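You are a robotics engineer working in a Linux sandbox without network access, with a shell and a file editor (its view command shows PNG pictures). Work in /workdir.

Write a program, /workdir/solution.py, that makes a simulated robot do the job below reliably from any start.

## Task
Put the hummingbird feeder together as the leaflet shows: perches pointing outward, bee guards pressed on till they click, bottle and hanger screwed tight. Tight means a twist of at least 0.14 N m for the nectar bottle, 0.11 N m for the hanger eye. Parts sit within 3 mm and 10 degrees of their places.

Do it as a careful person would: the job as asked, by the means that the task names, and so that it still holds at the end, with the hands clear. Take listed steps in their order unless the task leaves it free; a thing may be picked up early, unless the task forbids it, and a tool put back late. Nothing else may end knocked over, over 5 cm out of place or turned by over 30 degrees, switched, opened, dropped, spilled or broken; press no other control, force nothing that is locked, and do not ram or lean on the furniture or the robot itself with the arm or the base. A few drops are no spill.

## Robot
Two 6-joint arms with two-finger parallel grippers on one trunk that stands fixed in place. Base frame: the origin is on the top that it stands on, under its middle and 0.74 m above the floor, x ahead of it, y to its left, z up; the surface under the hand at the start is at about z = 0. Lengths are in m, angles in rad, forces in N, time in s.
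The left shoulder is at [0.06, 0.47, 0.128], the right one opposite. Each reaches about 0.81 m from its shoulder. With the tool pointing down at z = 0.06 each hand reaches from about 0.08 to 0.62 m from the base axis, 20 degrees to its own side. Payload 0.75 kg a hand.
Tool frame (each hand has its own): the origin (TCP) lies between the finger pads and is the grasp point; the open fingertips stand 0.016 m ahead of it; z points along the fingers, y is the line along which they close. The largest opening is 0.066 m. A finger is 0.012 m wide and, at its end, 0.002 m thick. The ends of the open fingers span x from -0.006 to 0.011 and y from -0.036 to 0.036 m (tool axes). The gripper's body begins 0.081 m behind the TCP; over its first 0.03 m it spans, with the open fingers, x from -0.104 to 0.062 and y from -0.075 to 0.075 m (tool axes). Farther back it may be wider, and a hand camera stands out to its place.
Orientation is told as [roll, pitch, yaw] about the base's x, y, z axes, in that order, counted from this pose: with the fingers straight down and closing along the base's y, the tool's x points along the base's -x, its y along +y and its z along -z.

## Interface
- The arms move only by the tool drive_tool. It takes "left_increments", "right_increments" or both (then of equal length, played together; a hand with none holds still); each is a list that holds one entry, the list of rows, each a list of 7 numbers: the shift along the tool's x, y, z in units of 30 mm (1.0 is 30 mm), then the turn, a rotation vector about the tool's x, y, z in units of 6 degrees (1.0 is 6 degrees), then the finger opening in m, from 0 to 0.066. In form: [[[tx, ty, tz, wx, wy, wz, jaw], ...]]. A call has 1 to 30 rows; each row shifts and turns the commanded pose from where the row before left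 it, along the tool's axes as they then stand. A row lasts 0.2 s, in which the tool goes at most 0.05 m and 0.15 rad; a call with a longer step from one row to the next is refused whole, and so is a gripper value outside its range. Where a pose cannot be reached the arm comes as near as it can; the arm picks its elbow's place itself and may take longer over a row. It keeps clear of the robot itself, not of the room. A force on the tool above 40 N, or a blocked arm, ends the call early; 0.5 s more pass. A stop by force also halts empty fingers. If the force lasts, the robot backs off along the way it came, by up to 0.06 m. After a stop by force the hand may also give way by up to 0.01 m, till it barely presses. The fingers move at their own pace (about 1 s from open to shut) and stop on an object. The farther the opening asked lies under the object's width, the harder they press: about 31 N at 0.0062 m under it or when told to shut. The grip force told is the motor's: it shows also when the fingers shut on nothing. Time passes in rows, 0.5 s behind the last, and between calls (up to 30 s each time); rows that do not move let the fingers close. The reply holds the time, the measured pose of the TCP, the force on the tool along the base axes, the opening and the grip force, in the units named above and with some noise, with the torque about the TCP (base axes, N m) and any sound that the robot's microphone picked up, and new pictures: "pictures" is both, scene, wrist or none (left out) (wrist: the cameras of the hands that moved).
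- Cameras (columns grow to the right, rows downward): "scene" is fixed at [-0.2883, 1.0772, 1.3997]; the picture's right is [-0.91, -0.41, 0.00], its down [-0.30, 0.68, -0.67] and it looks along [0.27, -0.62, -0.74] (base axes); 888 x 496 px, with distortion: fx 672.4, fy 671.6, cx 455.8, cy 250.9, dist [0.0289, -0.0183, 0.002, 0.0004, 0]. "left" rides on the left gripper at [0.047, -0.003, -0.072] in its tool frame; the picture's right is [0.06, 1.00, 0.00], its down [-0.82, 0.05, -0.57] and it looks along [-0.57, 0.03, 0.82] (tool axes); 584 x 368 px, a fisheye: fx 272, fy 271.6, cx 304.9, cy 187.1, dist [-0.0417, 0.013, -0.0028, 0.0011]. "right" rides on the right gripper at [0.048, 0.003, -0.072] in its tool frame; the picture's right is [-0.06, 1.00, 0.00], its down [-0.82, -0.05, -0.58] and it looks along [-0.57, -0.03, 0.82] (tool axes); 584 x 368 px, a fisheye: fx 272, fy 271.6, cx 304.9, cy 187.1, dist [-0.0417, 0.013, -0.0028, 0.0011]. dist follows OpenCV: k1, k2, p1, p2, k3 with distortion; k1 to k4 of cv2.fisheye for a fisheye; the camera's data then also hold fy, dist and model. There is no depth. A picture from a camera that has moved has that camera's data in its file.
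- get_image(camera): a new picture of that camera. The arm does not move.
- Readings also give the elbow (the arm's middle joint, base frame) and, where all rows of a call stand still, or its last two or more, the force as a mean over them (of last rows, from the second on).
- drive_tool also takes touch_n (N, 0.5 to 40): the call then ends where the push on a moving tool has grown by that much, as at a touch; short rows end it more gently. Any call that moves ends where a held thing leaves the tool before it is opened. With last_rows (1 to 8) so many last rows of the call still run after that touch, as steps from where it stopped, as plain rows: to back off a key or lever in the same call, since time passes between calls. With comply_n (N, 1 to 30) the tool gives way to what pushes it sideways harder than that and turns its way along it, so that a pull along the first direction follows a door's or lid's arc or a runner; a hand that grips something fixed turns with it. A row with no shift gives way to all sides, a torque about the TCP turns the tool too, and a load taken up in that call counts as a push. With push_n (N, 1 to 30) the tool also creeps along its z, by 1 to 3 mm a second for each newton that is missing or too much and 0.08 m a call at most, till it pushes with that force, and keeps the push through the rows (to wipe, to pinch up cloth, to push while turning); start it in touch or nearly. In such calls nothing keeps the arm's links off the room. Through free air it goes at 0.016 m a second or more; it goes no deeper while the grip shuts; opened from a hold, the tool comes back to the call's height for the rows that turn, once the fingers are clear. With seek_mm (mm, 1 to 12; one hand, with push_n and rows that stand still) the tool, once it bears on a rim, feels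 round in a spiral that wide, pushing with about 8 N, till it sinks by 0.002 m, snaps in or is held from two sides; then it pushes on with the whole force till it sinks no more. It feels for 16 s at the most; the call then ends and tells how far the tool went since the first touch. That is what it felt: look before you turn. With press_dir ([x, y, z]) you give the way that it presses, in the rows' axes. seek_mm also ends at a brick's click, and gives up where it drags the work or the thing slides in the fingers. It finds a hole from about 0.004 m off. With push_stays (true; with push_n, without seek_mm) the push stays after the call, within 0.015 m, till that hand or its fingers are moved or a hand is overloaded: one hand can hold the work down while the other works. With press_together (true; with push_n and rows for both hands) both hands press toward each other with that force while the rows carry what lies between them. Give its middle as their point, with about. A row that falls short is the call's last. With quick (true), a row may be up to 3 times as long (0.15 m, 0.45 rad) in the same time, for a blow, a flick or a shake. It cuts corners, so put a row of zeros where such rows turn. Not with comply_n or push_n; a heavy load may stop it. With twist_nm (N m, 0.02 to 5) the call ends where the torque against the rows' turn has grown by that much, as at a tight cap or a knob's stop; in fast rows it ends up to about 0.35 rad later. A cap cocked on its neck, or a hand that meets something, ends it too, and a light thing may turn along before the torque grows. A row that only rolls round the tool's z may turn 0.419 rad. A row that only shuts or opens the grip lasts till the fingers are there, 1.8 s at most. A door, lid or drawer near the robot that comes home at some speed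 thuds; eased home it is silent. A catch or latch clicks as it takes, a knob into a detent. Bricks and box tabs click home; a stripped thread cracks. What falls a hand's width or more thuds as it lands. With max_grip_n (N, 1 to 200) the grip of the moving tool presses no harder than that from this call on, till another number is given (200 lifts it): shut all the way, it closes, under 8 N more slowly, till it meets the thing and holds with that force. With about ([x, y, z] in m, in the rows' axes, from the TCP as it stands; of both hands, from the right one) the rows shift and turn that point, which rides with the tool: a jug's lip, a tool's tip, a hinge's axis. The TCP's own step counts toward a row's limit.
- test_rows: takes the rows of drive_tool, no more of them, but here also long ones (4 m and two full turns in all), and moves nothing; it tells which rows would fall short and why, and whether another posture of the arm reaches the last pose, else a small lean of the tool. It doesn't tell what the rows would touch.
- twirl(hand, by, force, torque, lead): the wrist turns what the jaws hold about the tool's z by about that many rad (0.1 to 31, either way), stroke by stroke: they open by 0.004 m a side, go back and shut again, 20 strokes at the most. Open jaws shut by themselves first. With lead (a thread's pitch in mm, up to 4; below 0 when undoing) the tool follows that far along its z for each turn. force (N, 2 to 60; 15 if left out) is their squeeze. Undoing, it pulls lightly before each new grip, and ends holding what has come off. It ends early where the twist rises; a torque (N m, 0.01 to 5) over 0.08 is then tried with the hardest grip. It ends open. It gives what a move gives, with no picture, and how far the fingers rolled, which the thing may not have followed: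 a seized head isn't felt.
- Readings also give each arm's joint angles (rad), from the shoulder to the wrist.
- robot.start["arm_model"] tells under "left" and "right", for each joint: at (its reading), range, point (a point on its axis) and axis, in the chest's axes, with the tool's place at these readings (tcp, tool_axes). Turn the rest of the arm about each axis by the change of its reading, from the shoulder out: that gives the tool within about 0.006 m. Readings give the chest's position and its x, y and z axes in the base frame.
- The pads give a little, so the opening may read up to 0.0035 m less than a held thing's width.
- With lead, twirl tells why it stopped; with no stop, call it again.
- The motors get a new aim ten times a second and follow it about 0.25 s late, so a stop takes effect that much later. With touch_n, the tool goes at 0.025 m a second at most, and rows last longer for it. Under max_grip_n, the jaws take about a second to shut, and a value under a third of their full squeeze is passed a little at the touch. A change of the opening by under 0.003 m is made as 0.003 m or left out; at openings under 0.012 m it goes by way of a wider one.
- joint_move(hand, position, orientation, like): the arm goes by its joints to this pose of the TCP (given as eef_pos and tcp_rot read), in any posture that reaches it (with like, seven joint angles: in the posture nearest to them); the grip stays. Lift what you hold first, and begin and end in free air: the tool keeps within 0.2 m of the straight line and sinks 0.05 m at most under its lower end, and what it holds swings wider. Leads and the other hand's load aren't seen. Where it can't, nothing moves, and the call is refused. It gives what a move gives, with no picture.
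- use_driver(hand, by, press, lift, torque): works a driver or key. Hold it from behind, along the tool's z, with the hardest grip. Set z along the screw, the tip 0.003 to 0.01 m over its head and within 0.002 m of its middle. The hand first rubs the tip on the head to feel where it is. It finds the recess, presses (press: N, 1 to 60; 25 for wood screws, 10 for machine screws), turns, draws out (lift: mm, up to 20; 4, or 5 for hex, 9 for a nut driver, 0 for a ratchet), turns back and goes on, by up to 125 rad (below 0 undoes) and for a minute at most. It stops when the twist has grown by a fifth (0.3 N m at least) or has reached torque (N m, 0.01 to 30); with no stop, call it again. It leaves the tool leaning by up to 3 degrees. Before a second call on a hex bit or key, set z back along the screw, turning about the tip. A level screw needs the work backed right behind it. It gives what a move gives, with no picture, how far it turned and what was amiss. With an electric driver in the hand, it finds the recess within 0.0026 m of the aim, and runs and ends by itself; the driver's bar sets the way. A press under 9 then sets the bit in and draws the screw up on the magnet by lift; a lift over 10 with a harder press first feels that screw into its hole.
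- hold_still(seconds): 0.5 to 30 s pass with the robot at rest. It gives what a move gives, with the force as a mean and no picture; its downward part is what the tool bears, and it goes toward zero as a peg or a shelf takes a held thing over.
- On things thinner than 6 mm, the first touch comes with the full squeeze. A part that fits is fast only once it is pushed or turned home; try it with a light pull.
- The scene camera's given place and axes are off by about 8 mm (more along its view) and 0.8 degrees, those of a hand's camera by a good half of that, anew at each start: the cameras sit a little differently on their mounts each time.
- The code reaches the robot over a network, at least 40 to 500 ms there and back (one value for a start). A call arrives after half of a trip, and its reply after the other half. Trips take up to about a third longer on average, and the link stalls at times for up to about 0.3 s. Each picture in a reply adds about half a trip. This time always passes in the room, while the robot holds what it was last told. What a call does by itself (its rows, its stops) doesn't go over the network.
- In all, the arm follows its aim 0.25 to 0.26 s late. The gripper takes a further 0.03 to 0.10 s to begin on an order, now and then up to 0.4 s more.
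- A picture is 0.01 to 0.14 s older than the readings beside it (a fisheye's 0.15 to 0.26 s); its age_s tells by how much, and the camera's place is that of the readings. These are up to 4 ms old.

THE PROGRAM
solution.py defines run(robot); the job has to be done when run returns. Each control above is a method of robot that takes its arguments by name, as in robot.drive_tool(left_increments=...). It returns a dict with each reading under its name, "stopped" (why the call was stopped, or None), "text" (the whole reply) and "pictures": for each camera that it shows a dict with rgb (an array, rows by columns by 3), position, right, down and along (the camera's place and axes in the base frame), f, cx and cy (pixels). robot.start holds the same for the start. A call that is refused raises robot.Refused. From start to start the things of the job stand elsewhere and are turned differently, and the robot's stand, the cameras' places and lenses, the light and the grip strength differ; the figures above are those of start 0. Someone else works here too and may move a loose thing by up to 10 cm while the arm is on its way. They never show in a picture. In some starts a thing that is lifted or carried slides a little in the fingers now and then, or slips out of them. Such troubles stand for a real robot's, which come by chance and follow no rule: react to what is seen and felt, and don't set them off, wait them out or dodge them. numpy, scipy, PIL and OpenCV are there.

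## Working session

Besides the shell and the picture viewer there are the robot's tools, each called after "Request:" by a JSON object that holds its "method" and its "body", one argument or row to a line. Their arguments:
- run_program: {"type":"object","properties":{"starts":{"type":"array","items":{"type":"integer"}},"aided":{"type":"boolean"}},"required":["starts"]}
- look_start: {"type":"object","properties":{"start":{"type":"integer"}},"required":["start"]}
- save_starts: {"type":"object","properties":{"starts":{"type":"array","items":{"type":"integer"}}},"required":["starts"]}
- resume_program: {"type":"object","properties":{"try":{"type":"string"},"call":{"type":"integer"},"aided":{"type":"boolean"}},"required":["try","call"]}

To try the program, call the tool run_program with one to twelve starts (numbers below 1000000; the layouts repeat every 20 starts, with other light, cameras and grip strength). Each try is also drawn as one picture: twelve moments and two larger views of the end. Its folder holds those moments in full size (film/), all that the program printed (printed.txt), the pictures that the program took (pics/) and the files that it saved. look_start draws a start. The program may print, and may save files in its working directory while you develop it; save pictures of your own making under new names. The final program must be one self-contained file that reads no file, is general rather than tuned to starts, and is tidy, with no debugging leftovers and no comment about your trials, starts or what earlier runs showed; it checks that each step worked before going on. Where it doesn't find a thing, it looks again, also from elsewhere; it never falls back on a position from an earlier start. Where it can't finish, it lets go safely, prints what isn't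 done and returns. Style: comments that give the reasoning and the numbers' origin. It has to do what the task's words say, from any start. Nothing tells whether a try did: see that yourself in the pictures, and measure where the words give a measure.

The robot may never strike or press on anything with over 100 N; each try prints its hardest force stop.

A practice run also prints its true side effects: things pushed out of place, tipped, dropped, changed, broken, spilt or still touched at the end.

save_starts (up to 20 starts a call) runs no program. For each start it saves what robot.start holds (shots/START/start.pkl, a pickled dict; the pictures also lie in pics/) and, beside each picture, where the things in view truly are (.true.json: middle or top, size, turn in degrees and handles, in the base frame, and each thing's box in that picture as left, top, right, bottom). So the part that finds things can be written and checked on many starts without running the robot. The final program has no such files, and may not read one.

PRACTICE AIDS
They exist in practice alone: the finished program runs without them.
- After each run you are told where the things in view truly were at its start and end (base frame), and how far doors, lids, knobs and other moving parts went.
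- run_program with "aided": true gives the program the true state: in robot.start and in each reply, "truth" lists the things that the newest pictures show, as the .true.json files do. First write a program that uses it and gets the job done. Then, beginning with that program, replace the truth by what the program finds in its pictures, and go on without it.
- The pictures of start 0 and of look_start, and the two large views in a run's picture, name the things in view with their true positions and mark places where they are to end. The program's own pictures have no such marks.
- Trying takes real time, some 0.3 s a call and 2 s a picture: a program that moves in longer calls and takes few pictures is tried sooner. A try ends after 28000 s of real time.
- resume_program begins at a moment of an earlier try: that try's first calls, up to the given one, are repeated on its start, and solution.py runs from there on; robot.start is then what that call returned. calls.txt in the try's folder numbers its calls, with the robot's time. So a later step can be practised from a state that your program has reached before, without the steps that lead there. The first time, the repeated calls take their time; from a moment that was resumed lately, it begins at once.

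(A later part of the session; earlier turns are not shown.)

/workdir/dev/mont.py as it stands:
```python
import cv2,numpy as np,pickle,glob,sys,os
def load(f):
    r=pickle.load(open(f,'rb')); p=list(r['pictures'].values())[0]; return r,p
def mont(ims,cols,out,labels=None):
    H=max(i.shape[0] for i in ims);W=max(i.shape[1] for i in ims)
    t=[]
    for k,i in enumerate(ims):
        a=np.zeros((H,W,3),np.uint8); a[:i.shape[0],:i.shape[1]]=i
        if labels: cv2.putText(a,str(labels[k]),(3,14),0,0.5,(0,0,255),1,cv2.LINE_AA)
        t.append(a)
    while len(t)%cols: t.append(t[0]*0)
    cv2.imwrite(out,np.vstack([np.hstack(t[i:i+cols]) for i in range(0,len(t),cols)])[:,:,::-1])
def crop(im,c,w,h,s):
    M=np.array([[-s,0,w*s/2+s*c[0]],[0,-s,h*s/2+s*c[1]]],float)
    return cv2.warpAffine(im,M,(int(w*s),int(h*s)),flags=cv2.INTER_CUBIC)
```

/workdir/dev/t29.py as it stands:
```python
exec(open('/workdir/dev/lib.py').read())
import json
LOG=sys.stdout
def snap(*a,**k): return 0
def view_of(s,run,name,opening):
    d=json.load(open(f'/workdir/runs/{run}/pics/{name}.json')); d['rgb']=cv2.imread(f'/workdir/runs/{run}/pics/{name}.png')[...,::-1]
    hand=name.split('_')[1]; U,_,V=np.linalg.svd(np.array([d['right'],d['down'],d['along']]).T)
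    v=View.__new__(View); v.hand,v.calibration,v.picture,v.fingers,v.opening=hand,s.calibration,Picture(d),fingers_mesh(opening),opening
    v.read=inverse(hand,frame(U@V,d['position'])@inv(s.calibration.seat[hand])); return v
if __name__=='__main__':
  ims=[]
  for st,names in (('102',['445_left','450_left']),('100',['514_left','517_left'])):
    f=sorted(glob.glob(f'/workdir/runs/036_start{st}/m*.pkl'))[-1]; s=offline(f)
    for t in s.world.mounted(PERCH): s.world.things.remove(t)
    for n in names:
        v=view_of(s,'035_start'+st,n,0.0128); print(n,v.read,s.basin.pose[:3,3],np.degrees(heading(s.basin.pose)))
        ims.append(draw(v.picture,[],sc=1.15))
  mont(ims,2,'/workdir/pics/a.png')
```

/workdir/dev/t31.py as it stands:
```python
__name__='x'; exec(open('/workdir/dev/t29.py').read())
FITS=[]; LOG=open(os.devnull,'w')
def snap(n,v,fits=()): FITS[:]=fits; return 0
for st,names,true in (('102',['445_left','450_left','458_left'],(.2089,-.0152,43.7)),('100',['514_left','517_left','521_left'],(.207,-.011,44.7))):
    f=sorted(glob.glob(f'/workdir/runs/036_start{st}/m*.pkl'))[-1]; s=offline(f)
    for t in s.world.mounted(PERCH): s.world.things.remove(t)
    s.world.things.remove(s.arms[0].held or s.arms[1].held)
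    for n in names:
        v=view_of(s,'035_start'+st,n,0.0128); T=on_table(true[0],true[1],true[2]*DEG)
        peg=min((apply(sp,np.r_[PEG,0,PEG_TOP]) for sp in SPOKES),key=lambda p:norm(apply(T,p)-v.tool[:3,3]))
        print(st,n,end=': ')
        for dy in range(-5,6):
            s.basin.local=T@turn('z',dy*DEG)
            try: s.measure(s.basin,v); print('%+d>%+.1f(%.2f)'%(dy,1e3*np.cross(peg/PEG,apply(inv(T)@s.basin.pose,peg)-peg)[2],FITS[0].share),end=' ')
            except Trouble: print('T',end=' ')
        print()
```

```bash
cd /workdir && sed -n 1,266p src/90_job.py
```

```text
# ---------------------------------------------------------------------------
# The job.
# ---------------------------------------------------------------------------

KEEP_CLEAR = 0.125      # round the basin's middle: the perches reach to 114 mm
ATTEMPTS = 7            # at each step
ROLL = 2.8              # the wrist's way to either side in a stroke
BOSS_TOP = 24.3 * MM    # on the moat

# loose and home: the part's height on its base before and after screwing;
# tight: the twist that the task asks for.
Thread = collections.namedtuple("Thread", "grips loose home pitch tight")
THREADS = {BOTTLE: Thread(BY_CAP, 40 * MM, 32 * MM, 3.7 * MM, 0.14),
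           EYE: Thread(BY_RING, BOSS_TOP + 6.6 * MM, BOSS_TOP, 1 * MM, 0.11)}


def on_spokes(radius, height, yaws):
    return np.array([spoke @ shift(radius, 0, height) @ turn("z", yaw * DEG) for spoke in SPOKES for yaw in yaws])


def on_axis(height):
    return np.array([shift(z=height) @ turn("z", yaw * DEG) for yaw in ROUND])


# What each part goes onto, its poses there, the grips that serve, and how high and
# how far aside it is held first, so as not to hide its seat; in the leaflet's order.
Seats = collections.namedtuple("Seats", "base poses grips lift aside", defaults=[0.03, 0.0])
SEATS = {FLOWER: Seats(BASIN, on_spokes(PORT, 28 * MM, range(0, 360, 20)), FLOWER.grips),
         GUARD: Seats(BASIN, on_spokes(PORT, 33 * MM, ROUND), GUARD.grips),
         PERCH: Seats(BASIN, on_spokes(PEG, TAB_TOP, [0]), by_hub()),
         BOTTLE: Seats(BASIN, on_axis(THREADS[BOTTLE].loose), BOTTLE.grips),
         MOAT: Seats(BOTTLE, on_axis(CAP_TOP), BY_WALL, STUD_TOP - CAP_TOP + 0.025, 0.03),
         EYE: Seats(MOAT, on_axis(THREADS[EYE].loose), BY_NUT, 0.02)}
# The heights in the finished feeder.
LEVELS = dict(zip((BASIN, BOTTLE, MOAT, EYE), np.cumsum([0, THREADS[BOTTLE].home, CAP_TOP, BOSS_TOP])))


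class Assembler(Handler):
    def __init__(self, robot):
        super().__init__(robot)
        self.site = None
        self.surveyed = self.ready = self.inspected = False
        self.presses = 0                                # on wedged perches
        self.running = {kind: [] for kind in THREADS}   # the twists read while a thread ran free

    @property
    def basin(self):
        return self.world.basin

    def next_step(self):
        """The first step of the leaflet that is not done, going by the map."""
        if not self.surveyed:
            return self.start
        if not self.ready or (norm(self.basin.pose[:2, 3] - self.site[:2, 3]) > 0.025
                              and not self.world.mounted(BOTTLE)):
            return self.set_up_basin
        steps = [(FLOWER, self.add_flower, None), (GUARD, self.add_guard, self.press_guard),
                 (PERCH, self.add_perch, None), (BOTTLE, self.add_bottle, self.tighten_bottle),
                 (MOAT, self.add_moat, None), (EYE, self.add_eye, self.tighten_eye)]
        if self.world.mounted(BOTTLE):
            steps[2:] = steps[3:] + [(PERCH, self.refit_perch, None)]
        for kind, add, fasten in steps:
            if fasten and not all(thing.fast for thing in self.world.mounted(kind)):
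                return fasten
            if len(self.world.mounted(kind)) < kind.count:
                return add
        if any(perch.wedged for perch in self.world.mounted(PERCH)) and self.presses < ATTEMPTS:
            return self.press_perch
        return None if self.inspected else self.inspect

    def undone(self):
        return [f"{kind.count - done} {kind.name}" for kind in SEATS
                for done in [sum(thing.fast if kind in (GUARD, *THREADS) else not thing.wedged
                                 for thing in self.world.mounted(kind))]
                if done < kind.count]

    def work(self):
        """Do step after step, putting things in order again after each failed attempt."""
        for _ in range(70):
            try:
                if self.attempt:
                    self.recover()
                step = self.next_step()
                if step is None:
                    return
                log("STEP", step.__name__, now(self))  #D
                step()
                self.attempt = 0
                save(self, "s%03d_%s" % (CALLS[0], step.__name__), False)  #D
            except Exception as trouble:
                log("TROUBLE", trouble if isinstance(trouble, Trouble) else traceback.format_exc(), now(self)); save(self, "t%03d" % CALLS[0], False)  #D
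                TROUBLES.append(trouble)  #D
                if len(TROUBLES) > 5 or now(self) > 3000: raise  #D
                self.attempt += 1
                if self.attempt == ATTEMPTS:
                    raise
                print("Trying again:", trouble)

    def start(self):
        self.survey()
        if self.basin is None:
            raise Trouble("the basin is not to be found")
        self.surveyed = True

    def empty_hands(self):
        for arm in self.arms:
            if arm.push:
                arm.bear_down(0)
            if arm.held and not arm.gripping:
                self.world.forget(arm.held)
                arm.held = None
            if arm.held:
                self.put_down(arm, self.nearest_rest(arm, arm.held))
            elif arm.reply[arm.hand + "_grip_force"] > 3:
                arm.set_jaw(arm.opening + 0.02)

    def recover(self):
        """Empty the hands, and find what has gone from its place on the map."""
        # Someone may have moved the feeder by 10 cm; till it is seen again, it gets a wide berth.
        self.berth = 0.1 * len(self.world.mounted(BOTTLE))
        self.empty_hands()
        if self.surveyed:
            self.review()
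            if self.world.lost_at is not None and not self.world.complete():
                self.check_seats(self.glance(self.world.lost_at, 0.16))
            self.search(self.world.complete, self.world.lost_at)

    def glance(self, point, distance=0.22, arms=None):
        view = self.look_at(point, distance, arms)
        if view:
            self.world.update(view)
        return view

    def review(self):
        """Look the feeder over: where it stands, and what is on its seats."""
        for arm in sorted(self.arms, key=lambda arm: norm(arm.pose[:3, 3] - self.basin.middle)):
            self.basin.range = np.inf
            view = self.glance(self.basin.middle + [0, 0, 0.05 * len(self.world.mounted(BOTTLE))], arms=[arm])
            log("review", arm.hand, view and self.basin.view is view, self.basin.pose[:3, 3] * 1e3, view and snap("review", view))  #D
            if view and self.basin.view is view:
                self.berth = 0.0
                if self.world.mounted(BOTTLE):
                    self.world.follow_spin(view)
                self.check_seats(view)
                if self.world.complete() and not any(thing.doubts for thing in self.world.things):
                    break
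        self.berth, self.basin.local = 0.0, self.basin.levelled

    def check_seats(self, view):
        """Bring the map up to date with what a view shows on the feeder."""
        world = self.world
        for kind in SEATS if view else ():
            # What is fast cannot come off, nor can what lies under it.
            covered = any(cover.fast for cover in world.mounted({FLOWER: GUARD, MOAT: EYE}.get(kind)))
            for thing in [thing for thing in world.mounted(kind) if not (thing.fast or covered)]:
                colouring = world.colouring(view, thing)
                if colouring >= 0 and self.seated(view, thing):
                    thing.view, thing.doubts = view, 0
                elif colouring >= 0:
                    # Over the basin, a red part's place looks red without it.
                    thing.doubts += 2 if colouring < 0.15 else kind.colour is red and self.basin.view is view
                    log("  doubt", kind.name, thing.doubts, "colouring %.2f" % colouring)  #D
                    if thing.doubts > 1:
                        world.forget(thing)
            base, seats = self.vacant(kind)
            for seat in seats:
                # A part that has gone missing may have fallen right into place.
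                spin = heading(seat) - np.arctan2(seat[1, 3], seat[0, 3])
                if len(world.all(kind)) < kind.count and abs(wrap(spin)) <= kind.period / 2 + 1e-6 and any(
                        np.allclose(seat, free) for free in self.vacant(kind)[1]):
                    thing = Thing(kind, seat)
                    thing.parent, thing.view = base, view
                    if self.seated(view, thing, 0.7):
                        world.things.append(thing)

    def check_perch(self, perch):
        """Look at a mounted perch from its side. One that is down on its peg
        droops by 7 degrees, which is seen to within 1; the task allows 10."""
        def dislike(aims):
            along = np.abs(aims @ perch.pose[:3, 0] + 0.1)
            return (np.where((along < 0.55) & (aims[:, 2] > -0.9), 8 * along - 10 * aims[:, 2], np.inf)
                    + sum(6 * (aims @ aim > 0.93 * norm(aim)) for aim in tried))

        tried = []
        while perch in self.world.things and len(tried) < 3:
            view = self.look_at(perch.middle, 0.16, dislike=dislike)
            fit = view and self.seated(view, perch, 0.65)
            if fit or view is None:
                perch.wedged = bool(fit) and -fit.place[2, 0] > np.sin(9.4 * DEG)
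                log("  droop", fit and np.degrees(np.arcsin(-fit.place[2, 0])).round(1), "az %.0f" % np.degrees(heading(perch.pose)), view and truth_of(self.arms[HANDS.index(view.hand)], perch, perch.pose))  #D
                return
            tried.append(perch.middle - view.camera[:3, 3])
            self.review()
        self.world.forget(perch)

    def inspect(self):
        """The perches only hang on their pegs: a jolt can throw one off, or wedge it too high."""
        self.review()
        for perch in self.world.mounted(PERCH):
            self.check_perch(perch)
        self.inspected = True

    def lay_aside(self, thing, depth=0):
        """Move a part to a free spot from which it can go on to its seat, if need
        be by way of one more such spot. If it is hemmed in, its neighbour goes first."""
        seats, goals = SEATS[thing.kind], self.resting_poses(thing)
        vacant = self.vacant(thing.kind)[1] if seats.base is BASIN else seats.poses
        ends = self.site @ shift(z=LEVELS[seats.base]) @ vacant
        onward = self.prospect(goals, ends, seats.grips, seats.lift)
        onward = np.minimum(onward, 12 + self.prospect(goals, goals[np.argsort(onward)[:24]], thing.kind.grips))
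        extra = np.minimum(onward, 40) + 3 * norm(goals[:, :3, 3] - thing.middle)
        if self.plan(thing, goals, extra):
            return self.shift_to(thing, goals, extra)
        apart = {other: gaps(other.kind.hull, apply(inv(other.pose), thing.middle)) for other in self.world.things
                 if other.kind in SEATS and other.parent is None and other is not thing}
        if depth == 2 or min(apart.values(), default=1) > 0.1:
            raise Trouble(f"the {thing.kind.name} cannot be got at")
        return self.lay_aside(min(apart, key=apart.get), depth + 1)

    def in_the_way(self, site):
        """The loose things that lie where the feeder or the fingers will be."""
        return [thing for thing in self.world.things if thing.parent is None and thing.kind is not BASIN
                and norm(apply(thing.pose, thing.kind.cloud)[:, :2] - site[:2, 3]).min()
                < (KEEP_CLEAR - 0.02 if thing.kind in (FLOWER, GUARD) else KEEP_CLEAR)]

    def choose_site(self):
        """A place for the basin where both hands reach all of it from above,
        with its pegs on the diagonals, and little to be cleared away."""
        def cost(site):
            reach = [norm(site[:2, 3] - SHOULDER[hand][:2]) for hand in HANDS]
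            blocking = [{BLOCK: 100, BOTTLE: 1.5}.get(thing.kind, 0.5) for thing in self.in_the_way(site)]
            return sum(blocking) + 4000 * (max(reach[0] - 0.505, 0) ** 2 + max(reach[1] - 0.49, 0) ** 2)

        self.site = min((on_table(x, y, np.pi / 4) for x in np.arange(0.21, 0.3, 0.01)
                         for y in np.arange(-0.05, 0.031, 0.01)), key=cost)
        log("site", self.site[:2, 3], [t.kind.name for t in self.in_the_way(self.site)])  #D

    def clear_site(self):
        for _ in self.world.things:
            for thing in [thing for thing in self.in_the_way(self.site) if thing.kind is not BLOCK][:1]:
                self.lay_aside(thing)

    def set_up_basin(self):
        basin = self.basin
        self.choose_site()
        self.clear_site()
        if (norm(basin.pose[:2, 3] - self.site[:2, 3]) > 0.012
                or abs(wrap(heading(basin.pose) - heading(self.site), BASIN.period)) > 0.15):
            self.shift_to(basin, np.array([self.site @ spoke for spoke in SPOKES]))
        if not self.ready:
            # Closer views at the site make the calibration best where it matters.
            self.calibration.places.append(np.r_[basin.pose[:2, 3], heading(basin.pose)])
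            for arm in self.arms:
                self.calibrate(arm, 6, (0.16, 0.2, 0.26))
            basin.local, self.ready = on_table(*self.calibration.places[-1]), True
            for thing in self.world.things:
                thing.range = np.inf

    def keep_on_axis(self, thing, pose):
        """Note the pose of the basin or of a part over its middle: the whole
        feeder creeps along with a part that is worked on."""
        self.basin.local = frame(p=(pose - self.basin.pose)[:3, 3] * [1, 1, 0]) @ self.basin.levelled
        thing.attach(thing.parent, pose)
```

```bash
cd /workdir && sed -n 340,643p src/90_job.py
```

```text
                break
            arm.follow(arm.line(shift(z=entry + 13 * MM) @ home(), 0.01))
            arm.settle(shift(z=entry + 5 * MM) @ home(), thing.local[:3, 3])
            view = arm.follow([], look=True)
        return home()

    def lower_onto(self, arm, base, seat, entry, short=0.0, grope=0.7 * MM):
        """Slide the held part down to its seat, or to that much above it.
        Where it stands on the rim instead, places that far round are tried."""
        for attempt in range(5):
            tried = shift(*(grope * (attempt > 1) * turn("z", 2.4 * attempt)[:3, 0])) @ seat
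            home = self.line_up(arm, base, tried, entry)
            for height in sorted({max(entry - 6 * MM, short - 2 * MM), short - 2 * MM}, reverse=True):
                arm.follow(arm.line(shift(z=height) @ home, 2 * MM), rest=3)
                above = arm.pose[2, 3] - home[2, 3]
                log("  down", (arm.pose[:3, 3] - home[:3, 3]) * 1e3, arm.reply[arm.hand + "_wrist_force"])  #D
                if above > max(height, short) + 3.2 * MM:
                    break
            else:
                return
            log("  BLOCKED")  #D
            arm.follow(arm.line(shift(z=entry + 14 * MM) @ home, 4 * MM))
        raise Trouble(f"the {arm.held.kind.name} does not go on")

    def press_home(self, arm, pushes):
        """Bear down ever harder till it clicks, or the fingers slide."""
        clicks, level = arm.clicks, arm.pose[2, 3]
        for push in pushes:
            arm.bear_down(push)
            log("  press", push, (arm.pose[:3, 3] - arm.target[:3, 3]) * 1e3, arm.reply[arm.hand + "_wrist_force"])  #D
            if arm.clicks > clicks or arm.pose[2, 3] < level - 4 * MM:
                break
        arm.bear_down(0)

    def seated(self, view, thing, share=0.5):
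        """The fit of a part on the seat where the map has it, if a picture shows it there."""
        kind = thing.kind
        others = self.world.before(view, thing.middle, kind.radius, thing)
        # A thread may be partly screwed down; a guard stands proud till it is pressed.
        low, high = {GUARD: (-3, 6), BOTTLE: (-11, 3), EYE: (-10, 3), MOAT: (-4, 4), PERCH: (-4, 4)}.get(kind, (-3, 3))
        play = 5 * MM if kind is PERCH else 3 * MM
        for guess in thing.pose @ HANGING if kind is PERCH else [thing.pose]:
            fit = view.fit(kind.close, guess, np.r_[2 * MM, 2 * MM, 3 * MM, 0.1, 0.1, 0.2], others,
                           reaches=(9, 6, 4, 2.5, 2)[kind is not PERCH:])
            off = inv(guess) @ fit.place
            miss = apply(off, kind.close.middle) - kind.close.middle
            log("  seated", kind.name, "share %.2f %.2f n %d" % (fit.share, fit.inner, fit.count), miss * 1e3, np.degrees(untwist(off)[3:]).round(1), snap("seated", view, [fit]))  #D
            if (fit.share > share and fit.count > 8 and norm(miss[:2]) < play
                    and low * MM < miss[2] < high * MM and off[2, 2] > np.cos(12 * DEG)):
                return fit
        return None

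    def leave(self, arm, base, seat):
        """Let go of a part, and check that it sits on its seat."""
        thing = arm.held
        view = self.let_go(arm, base)
        thing.local = seat @ turn("z", heading(inv(seat) @ thing.local) * (thing.kind is not PERCH))
        self.measure(self.basin, view)
        if not (thing.fast or self.seated(view, thing)):
            self.world.forget(thing)
            raise Trouble(f"the {thing.kind.name} is not on its seat")

    def vacant(self, kind):
        """What a part of that kind goes onto, and the seats there that have none yet."""
        base_kind, seats = SEATS[kind][:2]
        bases = [self.basin] if base_kind is BASIN else self.world.mounted(base_kind)
        taken = [thing.local[:3, 3] for thing in self.world.mounted(kind)]
        return (bases[0] if bases else None,
                np.array([seat for seat in seats
                          if bases and all(norm(seat[:3, 3] - point) > 0.02 for point in taken)]))

    def add_flower(self):
        arm, base, seat = self.take_for(FLOWER)
        self.lower_onto(arm, base, seat, PORT_TOP - seat[2, 3])
        self.leave(arm, base, seat)

    def add_guard(self):
        arm, base, seat = self.take_for(GUARD)
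        clicks = arm.clicks
        self.lower_onto(arm, base, seat, PORT_TOP - seat[2, 3], short=1.5 * MM)
        if arm.clicks == clicks:
            self.press_home(arm, (6, 11, 16, 21))
        arm.held.fast = arm.clicks > clicks
        self.leave(arm, base, seat)

    def poise_over(self, thing, grips):
        """Hold the shut fingertips of the arm that does it best just over a mounted
        part. Returns the arm, and the tool's pose with them on the part."""
        options = []
        for arm in self.arms:
            q, cost = self.effort(arm, shift(z=5 * MM) @ thing.pose @ grips.tool, HOVER)
            cost += 0.2 * norm(q - arm.goal) + self.whim(len(q))
            options += [(cost[k], arm, grips.tool[k]) for k in np.nonzero(np.isfinite(cost))[0]
                        if self.world.clearance(arm, arm_balls(arm.hand, q[k], finger_balls(8 * MM)), alone=True) > 0]
        if not options:
            raise Trouble(f"no way to press the {thing.kind.name}")
        _, arm, grip = min(options, key=lambda option: option[0])
        self.park(self.other(arm))
        arm.jaw = 0.04
        self.measure(self.basin, self.travel(arm, shift(z=0.03) @ thing.pose @ grip, look=True))
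        arm.set_jaw(5 * MM)
        arm.settle(shift(z=9 * MM) @ thing.pose @ grip)
        return arm, thing.pose @ grip

    def press_guard(self):
        """Press a guard that has not been heard to click."""
        guard = next(thing for thing in self.world.mounted(GUARD) if not thing.fast)
        arm, tool = self.poise_over(guard, ON_GUARD)
        clicks = arm.clicks
        arm.follow(arm.line(tool, 2 * MM), rest=2)
        if arm.clicks == clicks:
            # A push fit takes 25 N at the most, and 40 N would stop the arm.
            self.press_home(arm, (6, 11, 16, 21, 25, 28))
        # One that has borne the whole push and is down on its flower had clicked before.
        guard.fast = arm.clicks > clicks or abs((inv(tool) @ arm.pose)[2, 3]) < 2.5 * MM
        arm.move([0, 0, 0.03])
        if not guard.fast:
            raise Trouble("a bee guard does not click")

    def add_perch(self):
        self.site = self.basin.levelled
        self.clear_site()
        arm, base, seat = self.take_for(PERCH)
        self.lower_onto(arm, base, seat, PEG_TOP - seat[2, 3])
        self.leave(arm, base, seat)

    def face_outward(self, seat, within):
        """Beside the bottle a hand gets only at a peg that faces away from the mast,
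        best at 0.4 rad. If it is not within so much of that, turn the feeder by its eye."""
        basin, arm = self.basin, self.arms[1]
        angle = (heading(basin.pose @ seat) - 0.4) % (2 * np.pi)
        if abs(wrap(angle)) < within:
            return
        self.site = basin.levelled
        with contextlib.suppress(Trouble):
            self.clear_site()
        self.empty_hands()
        self.regrip(arm, self.world.mounted(EYE)[0])
        # Clockwise, so that nothing is loosened.
        angle = min(angle, ROLL - SIDE[arm.hand] * arm.goal[5])
        for _ in range(3):
            arm.follow(arm.line(arm.target @ turn("z", angle / 3)))
        basin.local = basin.levelled @ turn("z", -angle)
        arm.set_jaw(WIDEST)
        self.review()

    def refit_perch(self):
        """Put back a perch that has come off the finished feeder."""
        self.inspected = False
        self.face_outward(self.vacant(PERCH)[1][0], 0.9)
        if len(self.world.mounted(PERCH)) < PERCH.count:
            self.add_perch()

    def press_perch(self):
        """Press a wedged perch down by the inner side of its hub, which frees the wedge."""
        perch = next(thing for thing in self.world.mounted(PERCH) if thing.wedged)
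        self.presses += 1
        self.face_outward(perch.local, 1.9)
        arm, tool = self.poise_over(perch, ON_HUB)
        arm.follow(arm.line(tool, 2 * MM), rest=2)
        self.press_home(arm, (4,))
        arm.move([0, 0, 0.03], 6 * MM)
        perch.wedged = self.inspected = False

    def add_bottle(self):
        """Stand the bottle on the start of the collar's thread."""
        # The hand that holds the bottle cannot see the collar, so it looks before.
        view = self.look_at(self.basin.middle, 0.18, self.arms[1:])
        if not (view and self.measure(self.basin, view)):
            raise Trouble("the collar is not to be seen")
        arm, base, seat = self.take_for(BOTTLE)
        self.lower_onto(arm, base, seat, COLLAR_TOP - seat[2, 3], grope=2.8 * MM)
        self.let_go(arm, base)

    def add_moat(self):
        arm, base, seat = self.take_for(MOAT)
        self.lower_onto(arm, base, seat, STUD_TOP - CAP_TOP)
        self.measure(arm.held, self.let_go(arm, base, 0.03))

    def add_eye(self):
        arm, base, _ = self.take_for(EYE)
        eye, seats = arm.held, SEATS[EYE].poses
        seat = seats[self.wound_back(arm, base.pose @ seats @ inv(eye.local))]
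        self.lower_onto(arm, base, seat, STUD_TOP - CAP_TOP - seat[2, 3], grope=1.5 * MM)
        # The eye would not stand on the stud by itself, so it is started before it is let go.
        eye.attach(base, eye.pose)
        arm.held = None
        self.stroke(arm, eye, push=8)

    def wound_back(self, arm, tools):
        """Which of the tool poses leaves the wrist the longest way clockwise."""
        roll = SIDE[arm.hand] * inverse(arm.hand, tools)[:, 5]
        if np.isnan(roll).all():
            raise Trouble(f"the {arm.hand} arm cannot reach the top of the feeder")
        return np.argmin(np.where(roll > -ROLL, roll, np.inf))

    def regrip(self, arm, thing):
        """Open, go back and take a part that stands on its thread anew."""
        def tool():
            tools = on_table(*thing.pose[:2, 3], heading(thing.pose)) @ shift(z=thing.pose[2, 3]) @ grips.tool
            return tools[self.wound_back(arm, tools)]

        grips = THREADS[thing.kind].grips
        if norm((inv(thing.pose @ grips.tool[0]) @ arm.pose)[:3, 3]) < 0.025 and arm.pose[2, 2] < -0.98:
            arm.move([0, 0, thing.pose[2, 3] + grips.tool[0, 2, 3] + 20 * MM - arm.target[2, 3]])
            arm.set_jaw(WIDEST)
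            arm.anchor()
        else:
            self.park(self.other(arm))
            arm.jaw = WIDEST
            self.measure(thing, self.travel(arm, shift(z=0.04) @ tool(), look=True))
        # The fingers reach 13 mm down the cap, and must not brush it on their way back.
        path = arm.sweep(arm.goal, inverse(arm.hand, shift(z=20 * MM) @ tool()))
        self.measure(thing, arm.follow(np.r_[path, arm.approach(shift(z=15 * MM) @ tool(), 5 * MM)[2:]], look=True))
        arm.settle(tool(), np.zeros(3), 0.8 * MM, tries=3)
        arm.set_jaw(grips.width[0] - SQUEEZE)
        log("  regrip", arm.opening, arm.reply[arm.hand + "_grip_force"], (inv(arm.pose) @ thing.pose)[:3, 3] * 1e3)  #D
        if not arm.gripping or abs(arm.opening + 1.5 * MM - grips.width[0]) > 4 * MM:
            arm.set_jaw(WIDEST)
            raise Trouble(f"the grip on the {thing.kind.name} failed")

    def stroke(self, arm, thing, push=14):
        """Turn the gripped part clockwise as far as the wrist goes or till it is
        home, and let go. Returns the twist that it took over that of running free,
        which leaves out the wrist's own friction."""
        def room():
            return ROLL - SIDE[arm.hand] * arm.goal[5]

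        thread, running = THREADS[thing.kind], self.running[thing.kind]
        grasp, rises, reached = inv(arm.pose) @ thing.pose, [], 0.0
        # Under the push the hand strays by some 2 mm, which would walk the feeder off its site.
        back = np.clip(0.3 * (self.site - thing.pose)[:2, 3], -2 * MM, 2 * MM)
        while room() > 0.04 and len(rises) < 12 and reached < 2.2 * thread.tight:
            # The push holds the basin on the table: it slips at about 0.02 N m per N.
            if arm.push != push + 4 * bool(rises):
                arm.bear_down(push + 4 * bool(rises), rest=2)
            angle = min(room(), 0.07 if rises else 0.63)
            sunk = min(arm.pose[2, 3] - arm.target[2, 3], 0) - thread.pitch * angle / (4 * np.pi)
            arm.follow(arm.line(shift(*back, sunk) @ arm.target @ turn("z", angle)), rest=2)
            felt, back = arm.reply[arm.hand + "_wrist_torque"][2], (0, 0)
            rise = felt - np.median(running or [felt])
            log("    roll %.2f z %.1f tq %.2f fz %.0f w %.1f" % (arm.goal[5], arm.pose[2, 3] * 1e3, felt, arm.reply[arm.hand + "_wrist_force"][2], arm.opening * 1e3), tr(arm, thing.kind.name), tr(arm, "basin"))  #D
            # A single reading scatters by 0.03 N m, so three are taken together.
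            if rise > 0.1 or reached > 0.08 or len(rises) in (1, 2):
                rises.append(rise)
                reached = max(reached, np.mean(rises[-3:]) * (len(rises) > 2))
            else:
                running.append(felt)
                rises = []
        # With any strain left in the arm, the feeder would jump as the push comes off.
        arm.follow([arm.q])
        arm.bear_down(0)
        self.keep_on_axis(thing, arm.pose @ grasp)
        arm.set_jaw(arm.opening + 0.012)
        return reached

    def tighten(self, thing):
        """Screw a part down, stroke by stroke, till it is tight and at home."""
        thread = THREADS[thing.kind]
        arm = min(self.arms,
                  key=lambda arm: norm(thing.pose[:2, 3] - SHOULDER[arm.hand][:2]) + 0.05 * (arm.hand == "left"))
        for _ in range(int(2 * (thread.loose - thread.home) / thread.pitch) + 5):
            self.regrip(arm, thing)
            reached = self.stroke(arm, thing)
            log("  reached %.2f" % reached)  #D
            if reached > 1.5 * thread.tight:
                break
        else:
            raise Trouble(f"the {thing.kind.name} does not come tight")
        view = arm.move([0, 0, 0.03], look=True)
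        self.measure(thing, view)
        log("  tight at", thing.local[:3, 3] * 1e3)  #D
        if thing.local[2, 3] > (thread.home + thread.loose) / 2:
            raise Trouble(f"the {thing.kind.name} is stuck on its thread")
        thing.fast, thing.local = True, shift(z=thread.home) @ turn("z", heading(thing.local))
        print(f"The {thing.kind.name} is tight at {reached:.2f} N m.")

    def tighten_bottle(self):
        self.tighten(self.world.mounted(BOTTLE)[0])

    def tighten_eye(self):
        self.tighten(self.world.mounted(EYE)[0])

    def withdraw(self):
        """Leave nothing in the hands, and take them away from the work."""
        for self.attempt in range(3):
            try:
                self.empty_hands()
                for arm in self.arms:
                    self.park(arm)
                return
            except Exception as trouble:
                print("While withdrawing:", trouble)


def run(robot):
    assembler = Assembler(robot)
    try:
        assembler.work()
    except Exception as trouble:
        print("Giving up:", trouble)
    assembler.withdraw()
    undone = assembler.undone()
    print("Not put on or not fast: " + ", ".join(undone) if undone else "The feeder is together.")
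```

```bash
cd /workdir && time python3 dev/t31.py
```

```text
102 445_left: -5>+0.1(0.82) -4>+0.1(0.83) -3>+0.1(0.84) -2>+0.1(0.85) -1>+0.1(0.84) +0>+0.1(0.85) +1>+0.1(0.87) +2>+0.1(0.86) +3>+0.1(0.86) +4>+0.2(0.86) +5>+5.6(0.77) 
102 450_left: -5>-0.1(0.82) -4>-0.1(0.82) -3>+0.0(0.86) -2>+0.0(0.86) -1>+0.0(0.88) +0>+0.0(0.91) +1>+0.1(0.89) +2>+0.1(0.87) +3>+5.0(0.84) +4>+5.0(0.85) +5>+5.0(0.85) 
102 458_left: -5>+0.0(0.81) -4>+0.0(0.83) -3>-0.0(0.84) -2>+0.0(0.84) -1>+0.0(0.84) +0>+0.0(0.85) +1>+0.1(0.83) +2>+0.1(0.85) +3>+0.1(0.84) +4>-0.0(0.85) +5>+5.1(0.74) 
100 514_left: -5>-4.2(0.72) -4>-3.7(0.77) -3>+0.0(0.89) -2>+0.0(0.90) -1>+0.0(0.91) +0>+0.0(0.92) +1>+0.0(0.92) +2>+0.0(0.93) +3>+6.0(0.78) +4>+6.0(0.79) +5>+6.0(0.79) 
100 517_left: -5>-4.3(0.69) -4>-0.2(0.77) -3>-0.2(0.79) -2>-0.2(0.79) -1>-0.2(0.78) +0>+0.1(0.76) +1>-0.2(0.78) +2>+0.2(0.74) +3>+0.3(0.75) +4>+5.1(0.75) +5>+5.1(0.74) 
100 521_left: -5>-4.2(0.68) -4>+0.0(0.81) -3>+0.0(0.83) -2>+0.0(0.82) -1>+0.0(0.85) +0>+0.0(0.83) +1>+0.1(0.83) +2>+0.1(0.84) +3>+0.0(0.84) +4>+0.0(0.84) +5>+5.2(0.73) 
real	0m34.294s
user	0m34.321s
sys	0m0.084s
```

```bash
cd /workdir && ls runs | tail -30 && ls runs/036_start102 | head -30 && ls runs/036_start102/pics | head -8 && ls runs/036_start102/pics | wc -l && ls runs/034_start*/pics | wc -l && grep -n "def fit" -A62 src/55_view.py && cat dev/lib.py | head -60
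```

```text
032_start49
033_start49
034_start51
034_start54
034_start60
034_start61
034_start63
034_start64
034_start65
034_start66
034_start68
034_start69
034_start72
034_start77
035_start100
035_start101
035_start102
035_start103
035_start104
035_start105
035_start106
035_start107
035_start108
035_start109
035_start110
035_start111
036_start100
036_start102
036_start103
036_start107
calls.txt
dumps.pkl
film
film.png
log.txt
m014.pkl
m015.pkl
m021.pkl
m022.pkl
m023.pkl
m029.pkl
m030.pkl
m031.pkl
m037.pkl
m038.pkl
m039.pkl
m045.pkl
m046.pkl
m047.pkl
m048.pkl
m053.pkl
m054.pkl
m061.pkl
m062.pkl
m063.pkl
m070.pkl
m071.pkl
m076.pkl
m077.pkl
m078.pkl
000_left.json
000_left.png
000_right.json
000_right.png
000_scene.json
000_scene.png
004_left.json
004_left.png
282
4719
52:    def fit(self, kind, guess, spread, things=(), axes=None, **options):
53-        """Refine a pose given in the base frame. spread is told in the frame
54-        axes, or else along the base's axes and about the thing's middle."""
55-        axes = frame(p=apply(guess, kind.middle)) if axes is None else axes
56-        fit = Fit(kind.mesh, self.picture, inv(self.camera) @ guess, spread, self.covers(things),
57-                  axes=inv(guess) @ axes, **options)
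58-        fit.place = self.camera @ fit.pose
59-        return fit
60-
61-    def traced(self, kind, pose):
62-        """The share of a kind's contour at that pose that lies on edges of
63-        any colour: glare can take the colour away, but not the edge."""
64-        line = kind.mesh.outline(self.picture, inv(self.camera) @ pose, self.covers([]))
65-        if line["outer"].sum() < 8:
66-            return 0.0
67-        offset, strength, _, _ = self.picture.edges(line["pixels"][line["outer"]], line["normals"][line["outer"]], 2.5)
68-        return ((np.abs(offset) < 0.9) & (strength > np.maximum(5, 0.3 * strength[:, :1]))).any(1).mean()
69-
70-    def agreement(self, kind, pixels):
71-        """Which of the kind's cloud points, seen at these pixels, have its colours."""
72-        agrees = np.zeros(pixels.shape[:-1], bool)
73-        for k, colour in enumerate(kind.mesh.colours):
74-            own = kind.cloud_solid == k
75-            agrees[..., own] = self.picture.pick(self.picture.mask(colour), pixels[..., own, :])
76-        return agrees
77-
78-    def blobs(self, kind, but=()):
79-        """The boxes (middle, size) of patches that have the kind's colour and lie
80-        on the wood, unlike those printed on the leaflet; but for these things."""
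81-        mask = self.picture.mask(shade if kind is BLOCK else kind.colour).astype(np.uint8)
82-        known = np.zeros_like(mask)
83-        for thing in but:
84-            for face in self.pixels(apply(thing.pose, thing.kind.mesh.vertices))[thing.kind.mesh.faces]:
85-                cv2.fillConvexPoly(known, face.round().astype(np.int32), 1)
86-        _, _, stats, _ = cv2.connectedComponentsWithStats(mask * (1 - cv2.dilate(known, np.ones((5, 5)))))
87-        for label, (left, top, width, height, area) in enumerate(stats):
88-            size = np.array([width, height])
89-            middle = (left, top) + (size - 1) / 2
90-            spot = self.ground(middle, 0.01)
91-            if label == 0 or area < 25 or not (-0.05 < spot[0] < 0.75 and abs(spot[1]) < 0.75):
92-                continue
93-            rim = middle + (size / 2 + 4) * [(np.cos(a), np.sin(a)) for a in np.arange(24) * np.pi / 12] * 1.2
94-            if self.picture.pick(self.picture.mask(wood), rim).mean() > 0.4:
95-                yield middle, size
96-
97-    def locate(self, kind, blob, rests, spread, things=()):
98-        """The best fit of the kind to a blob, or None: each rest is tried at
99-        every yaw with its box on the blob's, and the best few are refined."""
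100-        middle, size = blob
101-        shown = np.array([colour is kind.colour for colour in kind.mesh.colours])[kind.cloud_solid]
102-        if kind is BLOCK:
103-            shown = (norm(kind.cloud[:, :2]) < 20 * MM) & (kind.cloud[:, 2] > 17 * MM)
104-        guesses = []
105-        for rest in rests:
106-            height = apply(rest, kind.cloud[shown])[:, 2].mean()
107-            spot = self.ground(middle, height)
108-            period = kind.period if abs(rest[2, 2]) > 0.99 else 2 * np.pi
109-            poses = np.array([on_table(*spot[:2], yaw) @ rest for yaw in np.arange(0, period + 1e-3, 7.5 * DEG)])
110-            for _ in range(3):
111-                pixels = self.pixels(kind.cloud @ poses[:, :3, :3].transpose(0, 2, 1) + poses[:, None, :3, 3])
112-                low, high = pixels[:, shown].min(1), pixels[:, shown].max(1)
113-                poses[:, :3, 3] += spot - self.ground((low + high) / 2, height)
114-            off = (np.abs(high - low - size) / (size + 6)).max(1)
import glob,pickle,sys,os,time
for _f in sorted(glob.glob('/workdir/src/[1-9]*.py')): exec(compile(open(_f).read(),_f,'exec'))
exec(open('/workdir/dev/log.py').read()); exec(open('/workdir/dev/mont.py').read())
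np.set_printoptions(precision=2,suppress=True,linewidth=200)
def draw(pic,items,c=None,w=584,h=368,sc=2):
    c=(292,184) if c is None else c
    M=np.array([[-sc,0,w*sc/2+sc*c[0]],[0,-sc,h*sc/2+sc*c[1]]],float)
    im=cv2.warpAffine(pic.rgb.clip(0,255).astype(np.uint8),M,(int(w*sc),int(h*sc)),flags=cv2.INTER_CUBIC)
    for uv,col in items:
        for p in uv@M[:,:2].T+M[:,2]: cv2.circle(im,(int(p[0]*16),int(p[1]*16)),11,col,-1,cv2.LINE_AA,4)
    return im
def drawfit(pic,f,w=200,h=160,sc=2):
    uv=f.line['pixels']; return draw(pic,[(uv[f.good],(0,255,0)),(uv[~f.good],(0,80,255))],(uv.max(0)+uv.min(0))/2,w,h,sc)
exec(open('/workdir/dev/ckpt.py').read())
```

```bash
cd /workdir && cat dev/log.py dev/ckpt.py && grep -n "STEP add_perch" -A28 runs/036_start102/log.txt | sed -n 1,45p | cut -c1-190
```

```text
import pickle, os, time
np.set_printoptions(precision=3, suppress=True, linewidth=220)
LOG = open("log.txt", "a") if os.getcwd() != "/workdir" else None
CALLS = [0]
def log(*a, end="\n"):
    print(*a, end=end, file=LOG, flush=True)
def now(s): return max(a.reply["time_s"] for a in s.arms)
def extra_text(reply):
    keys = ("time_s", "left_", "right_", "chest", "left joints", "right joints")
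    return " | ".join(l for l in reply["text"].split("\n") if not l.startswith(keys))[:400]
def count_call(arm, control):
    CALLS[0] += 1
    t = extra_text(arm.reply)
    T = arm.reply.get("truth") or []
    for x in T:
        old = [o for o in PREV if o["name"] == x["name"]]
        if len(old) == sum(o["name"] == x["name"] for o in T) and "centre" in x and not (arm.held and arm.held.kind.name in x["name"]):
            o = min(old, key=lambda o: norm(np.array(o["centre"]) - x["centre"]))
            if norm(np.array(o["centre"]) - x["centre"]) > 0.005 and "pictures" not in arm.reply.get("text", "") and not arm.reply.get("pictures"):
                log("   JUMP call", CALLS[0], now_of(arm), x["name"], o["centre"], o["yaw"], o.get("tilt"), "->", x["centre"], x["yaw"], x.get("tilt"))
    PREV[:] = T
    if t and "picture" not in t[:12]: log("   text:", now_of(arm), t)
def snap(name, view, fits=()):
    pic = view.picture; M = np.array([[-2, 0, 584 * 2], [0, -2, 368 * 2]], float)
    im = cv2.warpAffine(pic.rgb.clip(0, 255).astype(np.uint8), M, (584 * 2, 368 * 2), flags=cv2.INTER_CUBIC)
    for f in fits:
        if hasattr(f, "line"):
            for p, g in zip(f.line["pixels"] @ M[:, :2].T + M[:, 2], f.good):
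                cv2.circle(im, (int(p[0] * 16), int(p[1] * 16)), 11, (0, 255, 0) if g else (0, 80, 255), -1, cv2.LINE_AA, 4)
    SNAPS[0] += 1; LAST[:] = [view]
    os.makedirs("snaps", exist_ok=True)
    if view.picture.rgb is not None: cv2.imwrite(f"snaps/{SNAPS[0]:03d}_{name.replace(' ', '')}.jpg", im[..., ::-1], [1, 88])
    return SNAPS[0]
SNAPS = [0]; PREV = []
def now_of(arm): return arm.reply["time_s"]
LAST = []
def tr(arm, name):
    return " ".join("(%.0f %.0f %.0f %.0f)" % (*np.array(t["centre"]) * 1e3, t["yaw"]) for t in arm.reply.get("truth", []) if name in t["name"])

def truth_of(arm, thing, pose):
    m = apply(pose, thing.kind.middle); T = [t for t in arm.reply.get("truth", []) if thing.kind.name in t["name"]]
    if not T: return ""
    t = min(T, key=lambda t: norm(np.array(t["centre"]) - m))
    return "TRUE d %s tilt %.0f/%.0f" % (((np.array(t["centre"]) - m) * 1e3).round(), t["tilt"], np.degrees(np.arccos(min(pose[2, 2], 1))))
TROUBLES = []

def dump(tag, view, **more):
    with open("dumps.pkl", "ab") as f:
        pickle.dump(dict(tag=tag, call=CALLS[0], snap=SNAPS[0], hand=view.hand, read=view.read, opening=view.opening, errors=dict(view.calibration.errors), seat=view.calibration.seat, **more), f)

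import traceback
def save(s, name, say=True):
    T = s.world.things
    state = dict(site=getattr(s, "site", None), errors=s.calibration.errors, seat=s.calibration.seat, places=s.calibration.places, views=s.calibration.views,
                 things=[(t.kind.name, t.parent.hand if isinstance(t.parent, Arm) else (T.index(t.parent) if t.parent in T else None), t.local, t.fast) for t in T], world=(s.world.bare, s.world.paper, s.world.leaflet),
                 arms=[dict(jaw=a.jaw, goal=a.goal, aim=a.aim, way=a.way, bias=a.bias, push=a.push) for a in s.arms], calls=CALLS[0],
                 flags=dict(surveyed=s.surveyed, ready=s.ready, inspected=s.inspected, attempt=s.attempt + name.startswith("t"), height=s.height), lost=s.world.lost_at,
                 running={k.name: v for k, v in s.running.items()},
                 replies=[{k: v for k, v in a.reply.items() if k != "pictures"} for a in s.arms])
    if LAST:
        v = LAST[0]; state["view"] = dict(hand=v.hand, read=v.read, picture={k: x for k, x in v.picture.__dict__.items() if k != "masks"} | dict(rgb=v.picture.rgb.astype(np.float16)), opening=v.opening)
    pickle.dump(state, open(name + ".pkl", "wb"))
    log("SAVED", name, now(s))
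    if say: print(name, "t=", max(a.reply["time_s"] for a in s.arms), end="; ")
def restore(robot, path):
    D = pickle.load(open(path, "rb"))
    s = Assembler.__new__(Assembler); s.robot = robot; s.site = D["site"]; s.attempt = 0; s.berth = 0.0; s.presses = 0; s.height = 0.075; s.last = np.array([.3, 0, 0])
    c = s.calibration = Calibration.__new__(Calibration); c.errors, c.seat, c.places, c.views = D["errors"], D["seat"], D["places"], D["views"]
    s.arms = [Arm(robot, h, c) for h in HANDS]
    for a, d in zip(s.arms, D["arms"]): a.__dict__.update(d)
    w = s.world = World(s.arms); w.bare, w.paper, w.leaflet = D["world"]
    if w.leaflet.ndim == 1: k = w.leaflet < w.leaflet.min() + .08; w.leaflet = np.array([CELLS[0, k, 1][2:-2], w.leaflet[k][2:-2]])
    kinds = {k.name: k for k in KINDS}
    w.things = [Thing(kinds[t[0]], t[2]) for t in D["things"]]
    for t, (n, p, T, *fast) in zip(w.things, D["things"]):
        t.fast = fast[0] if fast else True
        if p in HANDS: t.parent = s.arms[HANDS.index(p)]; t.parent.held = t
        elif p is True: t.parent = w.all(BASIN)[0]
        elif p is not None and p is not False: t.parent = w.things[p]
    if "flags" not in D:
        for t in w.things: t.fast = t.parent is not None
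    s.__dict__.update(D.get("flags", dict(surveyed=True, ready=True, inspected=False))); w.lost_at = D.get("lost")
    s.running = {k: D.get("running", {}).get(k.name, []) for k in THREADS}
    w.basin = (w.all(BASIN) or [None])[0]
    CALLS[0] = D["calls"]
    return s
def offline(path):
    D = pickle.load(open(path, "rb"))
    class R: pass
    r = R(); r.start = {}
    if "replies" in D:
        for h, rep in zip(HANDS, D["replies"]): r.start.update({k: v for k, v in rep.items() if k.startswith(h)})
    else:
        for h, a in zip(HANDS, D["arms"]): r.start.update({h + "_joint angles": np.insert(a["goal"] - D["errors"][h][:6], 2, 0), h + "_opening": a["jaw"], h + "_grip_force": 0})
    s = restore(r, path)
    if "view" in D:
        v = s.view = View.__new__(View); d = D["view"]; v.hand, v.read, v.calibration, v.opening, v.fingers = d["hand"], d["read"], s.calibration, d["opening"], fingers_mesh(d["opening"])
        v.picture = Picture.__new__(Picture); v.picture.__dict__.update(d["picture"], masks={}); v.picture.rgb = v.picture.rgb.astype(np.float32)
    return s
234:STEP add_perch 915.2
235-hover perch left cost 0.2 q [ 0.23  0.12  1.98 -0.    1.04  0.9 ] True 73
236-  at grip share 1.00 off [-0.327  1.137 -0.275] lag [ 0.282 -0.1   -0.559] z 0.3 74
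237-  grip 0.0129 28.9
238-  held bare stays 0.66 -> 1.00 share 1.00 0.68 n 185   d [ 0.3 -0.1  0.1] [-0.2 -0.6 -1.1] TRUE d [ 6. -6.  0.] tilt 0/1 75
239-  held stays 0.94 TRUE d [ 1. -2.  2.] tilt 2/0
240-SAVED m076 947.1
241-  see basin share 0.93 0.83 n 39 tries 1 z -0.0 tilt [ 0. -9.] d [0.8 1.1 0.7] 76
242-  line up [-0.728  3.032 29.536]
243-  held stays 0.93 TRUE d [ 1. -2.  2.] tilt 1/0
244-SAVED m077 960.6
245-  see basin share 0.95 0.42 n 40 tries 1 z 1.2 tilt [-2.  9.] d [-0.9 -0.1  1.2] 77
246-  line up [-1.294 -1.507 14.251]
247-  held stays 0.91 TRUE d [ 2. -2.  2.] tilt 2/0
248-SAVED m078 966.6
249-  see basin share 0.79 0.85 n 30 tries 1 z -0.6 tilt [ 2. -8.] d [ 0.2  0.2 -1.8] 78
250-  line up [-0.122 -0.324 21.236]
251-  down [ 0.167 -0.577  6.018] [1.2, -1.7, 2.6]
252-  down [ 0.235 -0.783  0.281] [1.3, -2.8, 6.4]
253-  see basin share 1.00 0.86 n 92 tries 1 z -0.7 tilt [ 3. -6.] d [ 0.2 -0.2 -0.1] 79
254-  seated perch share 0.70 0.85 n 108 [-0.938  0.131  0.259] [-0.1  1.   0.1] 80
255-SAVED s399_add_perch 978.0
256:STEP add_perch 978.0
257-hover perch left cost 0.3 q [ 0.51  0.18  1.91  0.    1.06 -0.65] True 81
258-  at grip share 0.99 off [ 0.106 -0.357  0.242] lag [ 0.233 -0.066  0.457] z 0.4 82
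259-  grip 0.0129 27.6
260-  held bare stays 0.90 -> 1.00 share 1.00 0.79 n 92   d [-0.1  0.2 -0.3] [ 0.1  0.1 -0.6] TRUE d [ 5. -6. -1.] tilt 0/0 83
261-  held stays 0.97 TRUE d [ 2. -4.  1.] tilt 0/0
262-SAVED m084 1003.8
263-  see basin share 0.89 0.71 n 149 tries 1 z -0.9 tilt [-6. -3.] d [ 0.4 -0.1 -0.2] 84
264-  line up [-0.15   0.17  29.957]
265-  held stays 0.88 TRUE d [ 2. -4.  1.] tilt 1/1
266-SAVED m085 1012.1
267-  see basin share 0.89 0.87 n 142 tries 1 z -0.7 tilt [-7.  3.] d [ 0.2 -0.4  0.2] 85
268-  line up [-0.128 -0.358 18.793]
269-  down [0.58  0.008 7.264] [0.2, -1.4, 2.6]
270-  down [ 0.184 -0.795  1.131] [-1.0, 1.0, 6.9]
271-  see basin share 0.98 0.51 n 130 tries 1 z -0.3 tilt [ 1. -2.] d [ 0.  -0.3  0.4] 86
272-  seated perch share 0.94 0.89 n 113 [-0.213 -1.498 -0.75 ] [-0.2 -0.4 -0.8] 87
273-SAVED s418_add_perch 1023.3
274:STEP add_perch 1023.3
275-hover perch left cost 0.3 q [0.77 0.61 1.22 0.   1.32 0.04] True 88
276-  at grip share 0.98 off [ 0.328  1.624 -0.932] lag [-0.633 -0.753 -0.415] z 0.1 89
277-  grip 0.0129 27.7
278-  held bare stays 0.70 -> 1.00 share 1.00 0.71 n 192   d [-0.2 -0.  -0.2] [-0.  -0.5 -0.5] TRUE d [ 2. -6.  1.] tilt 1/0 90
```

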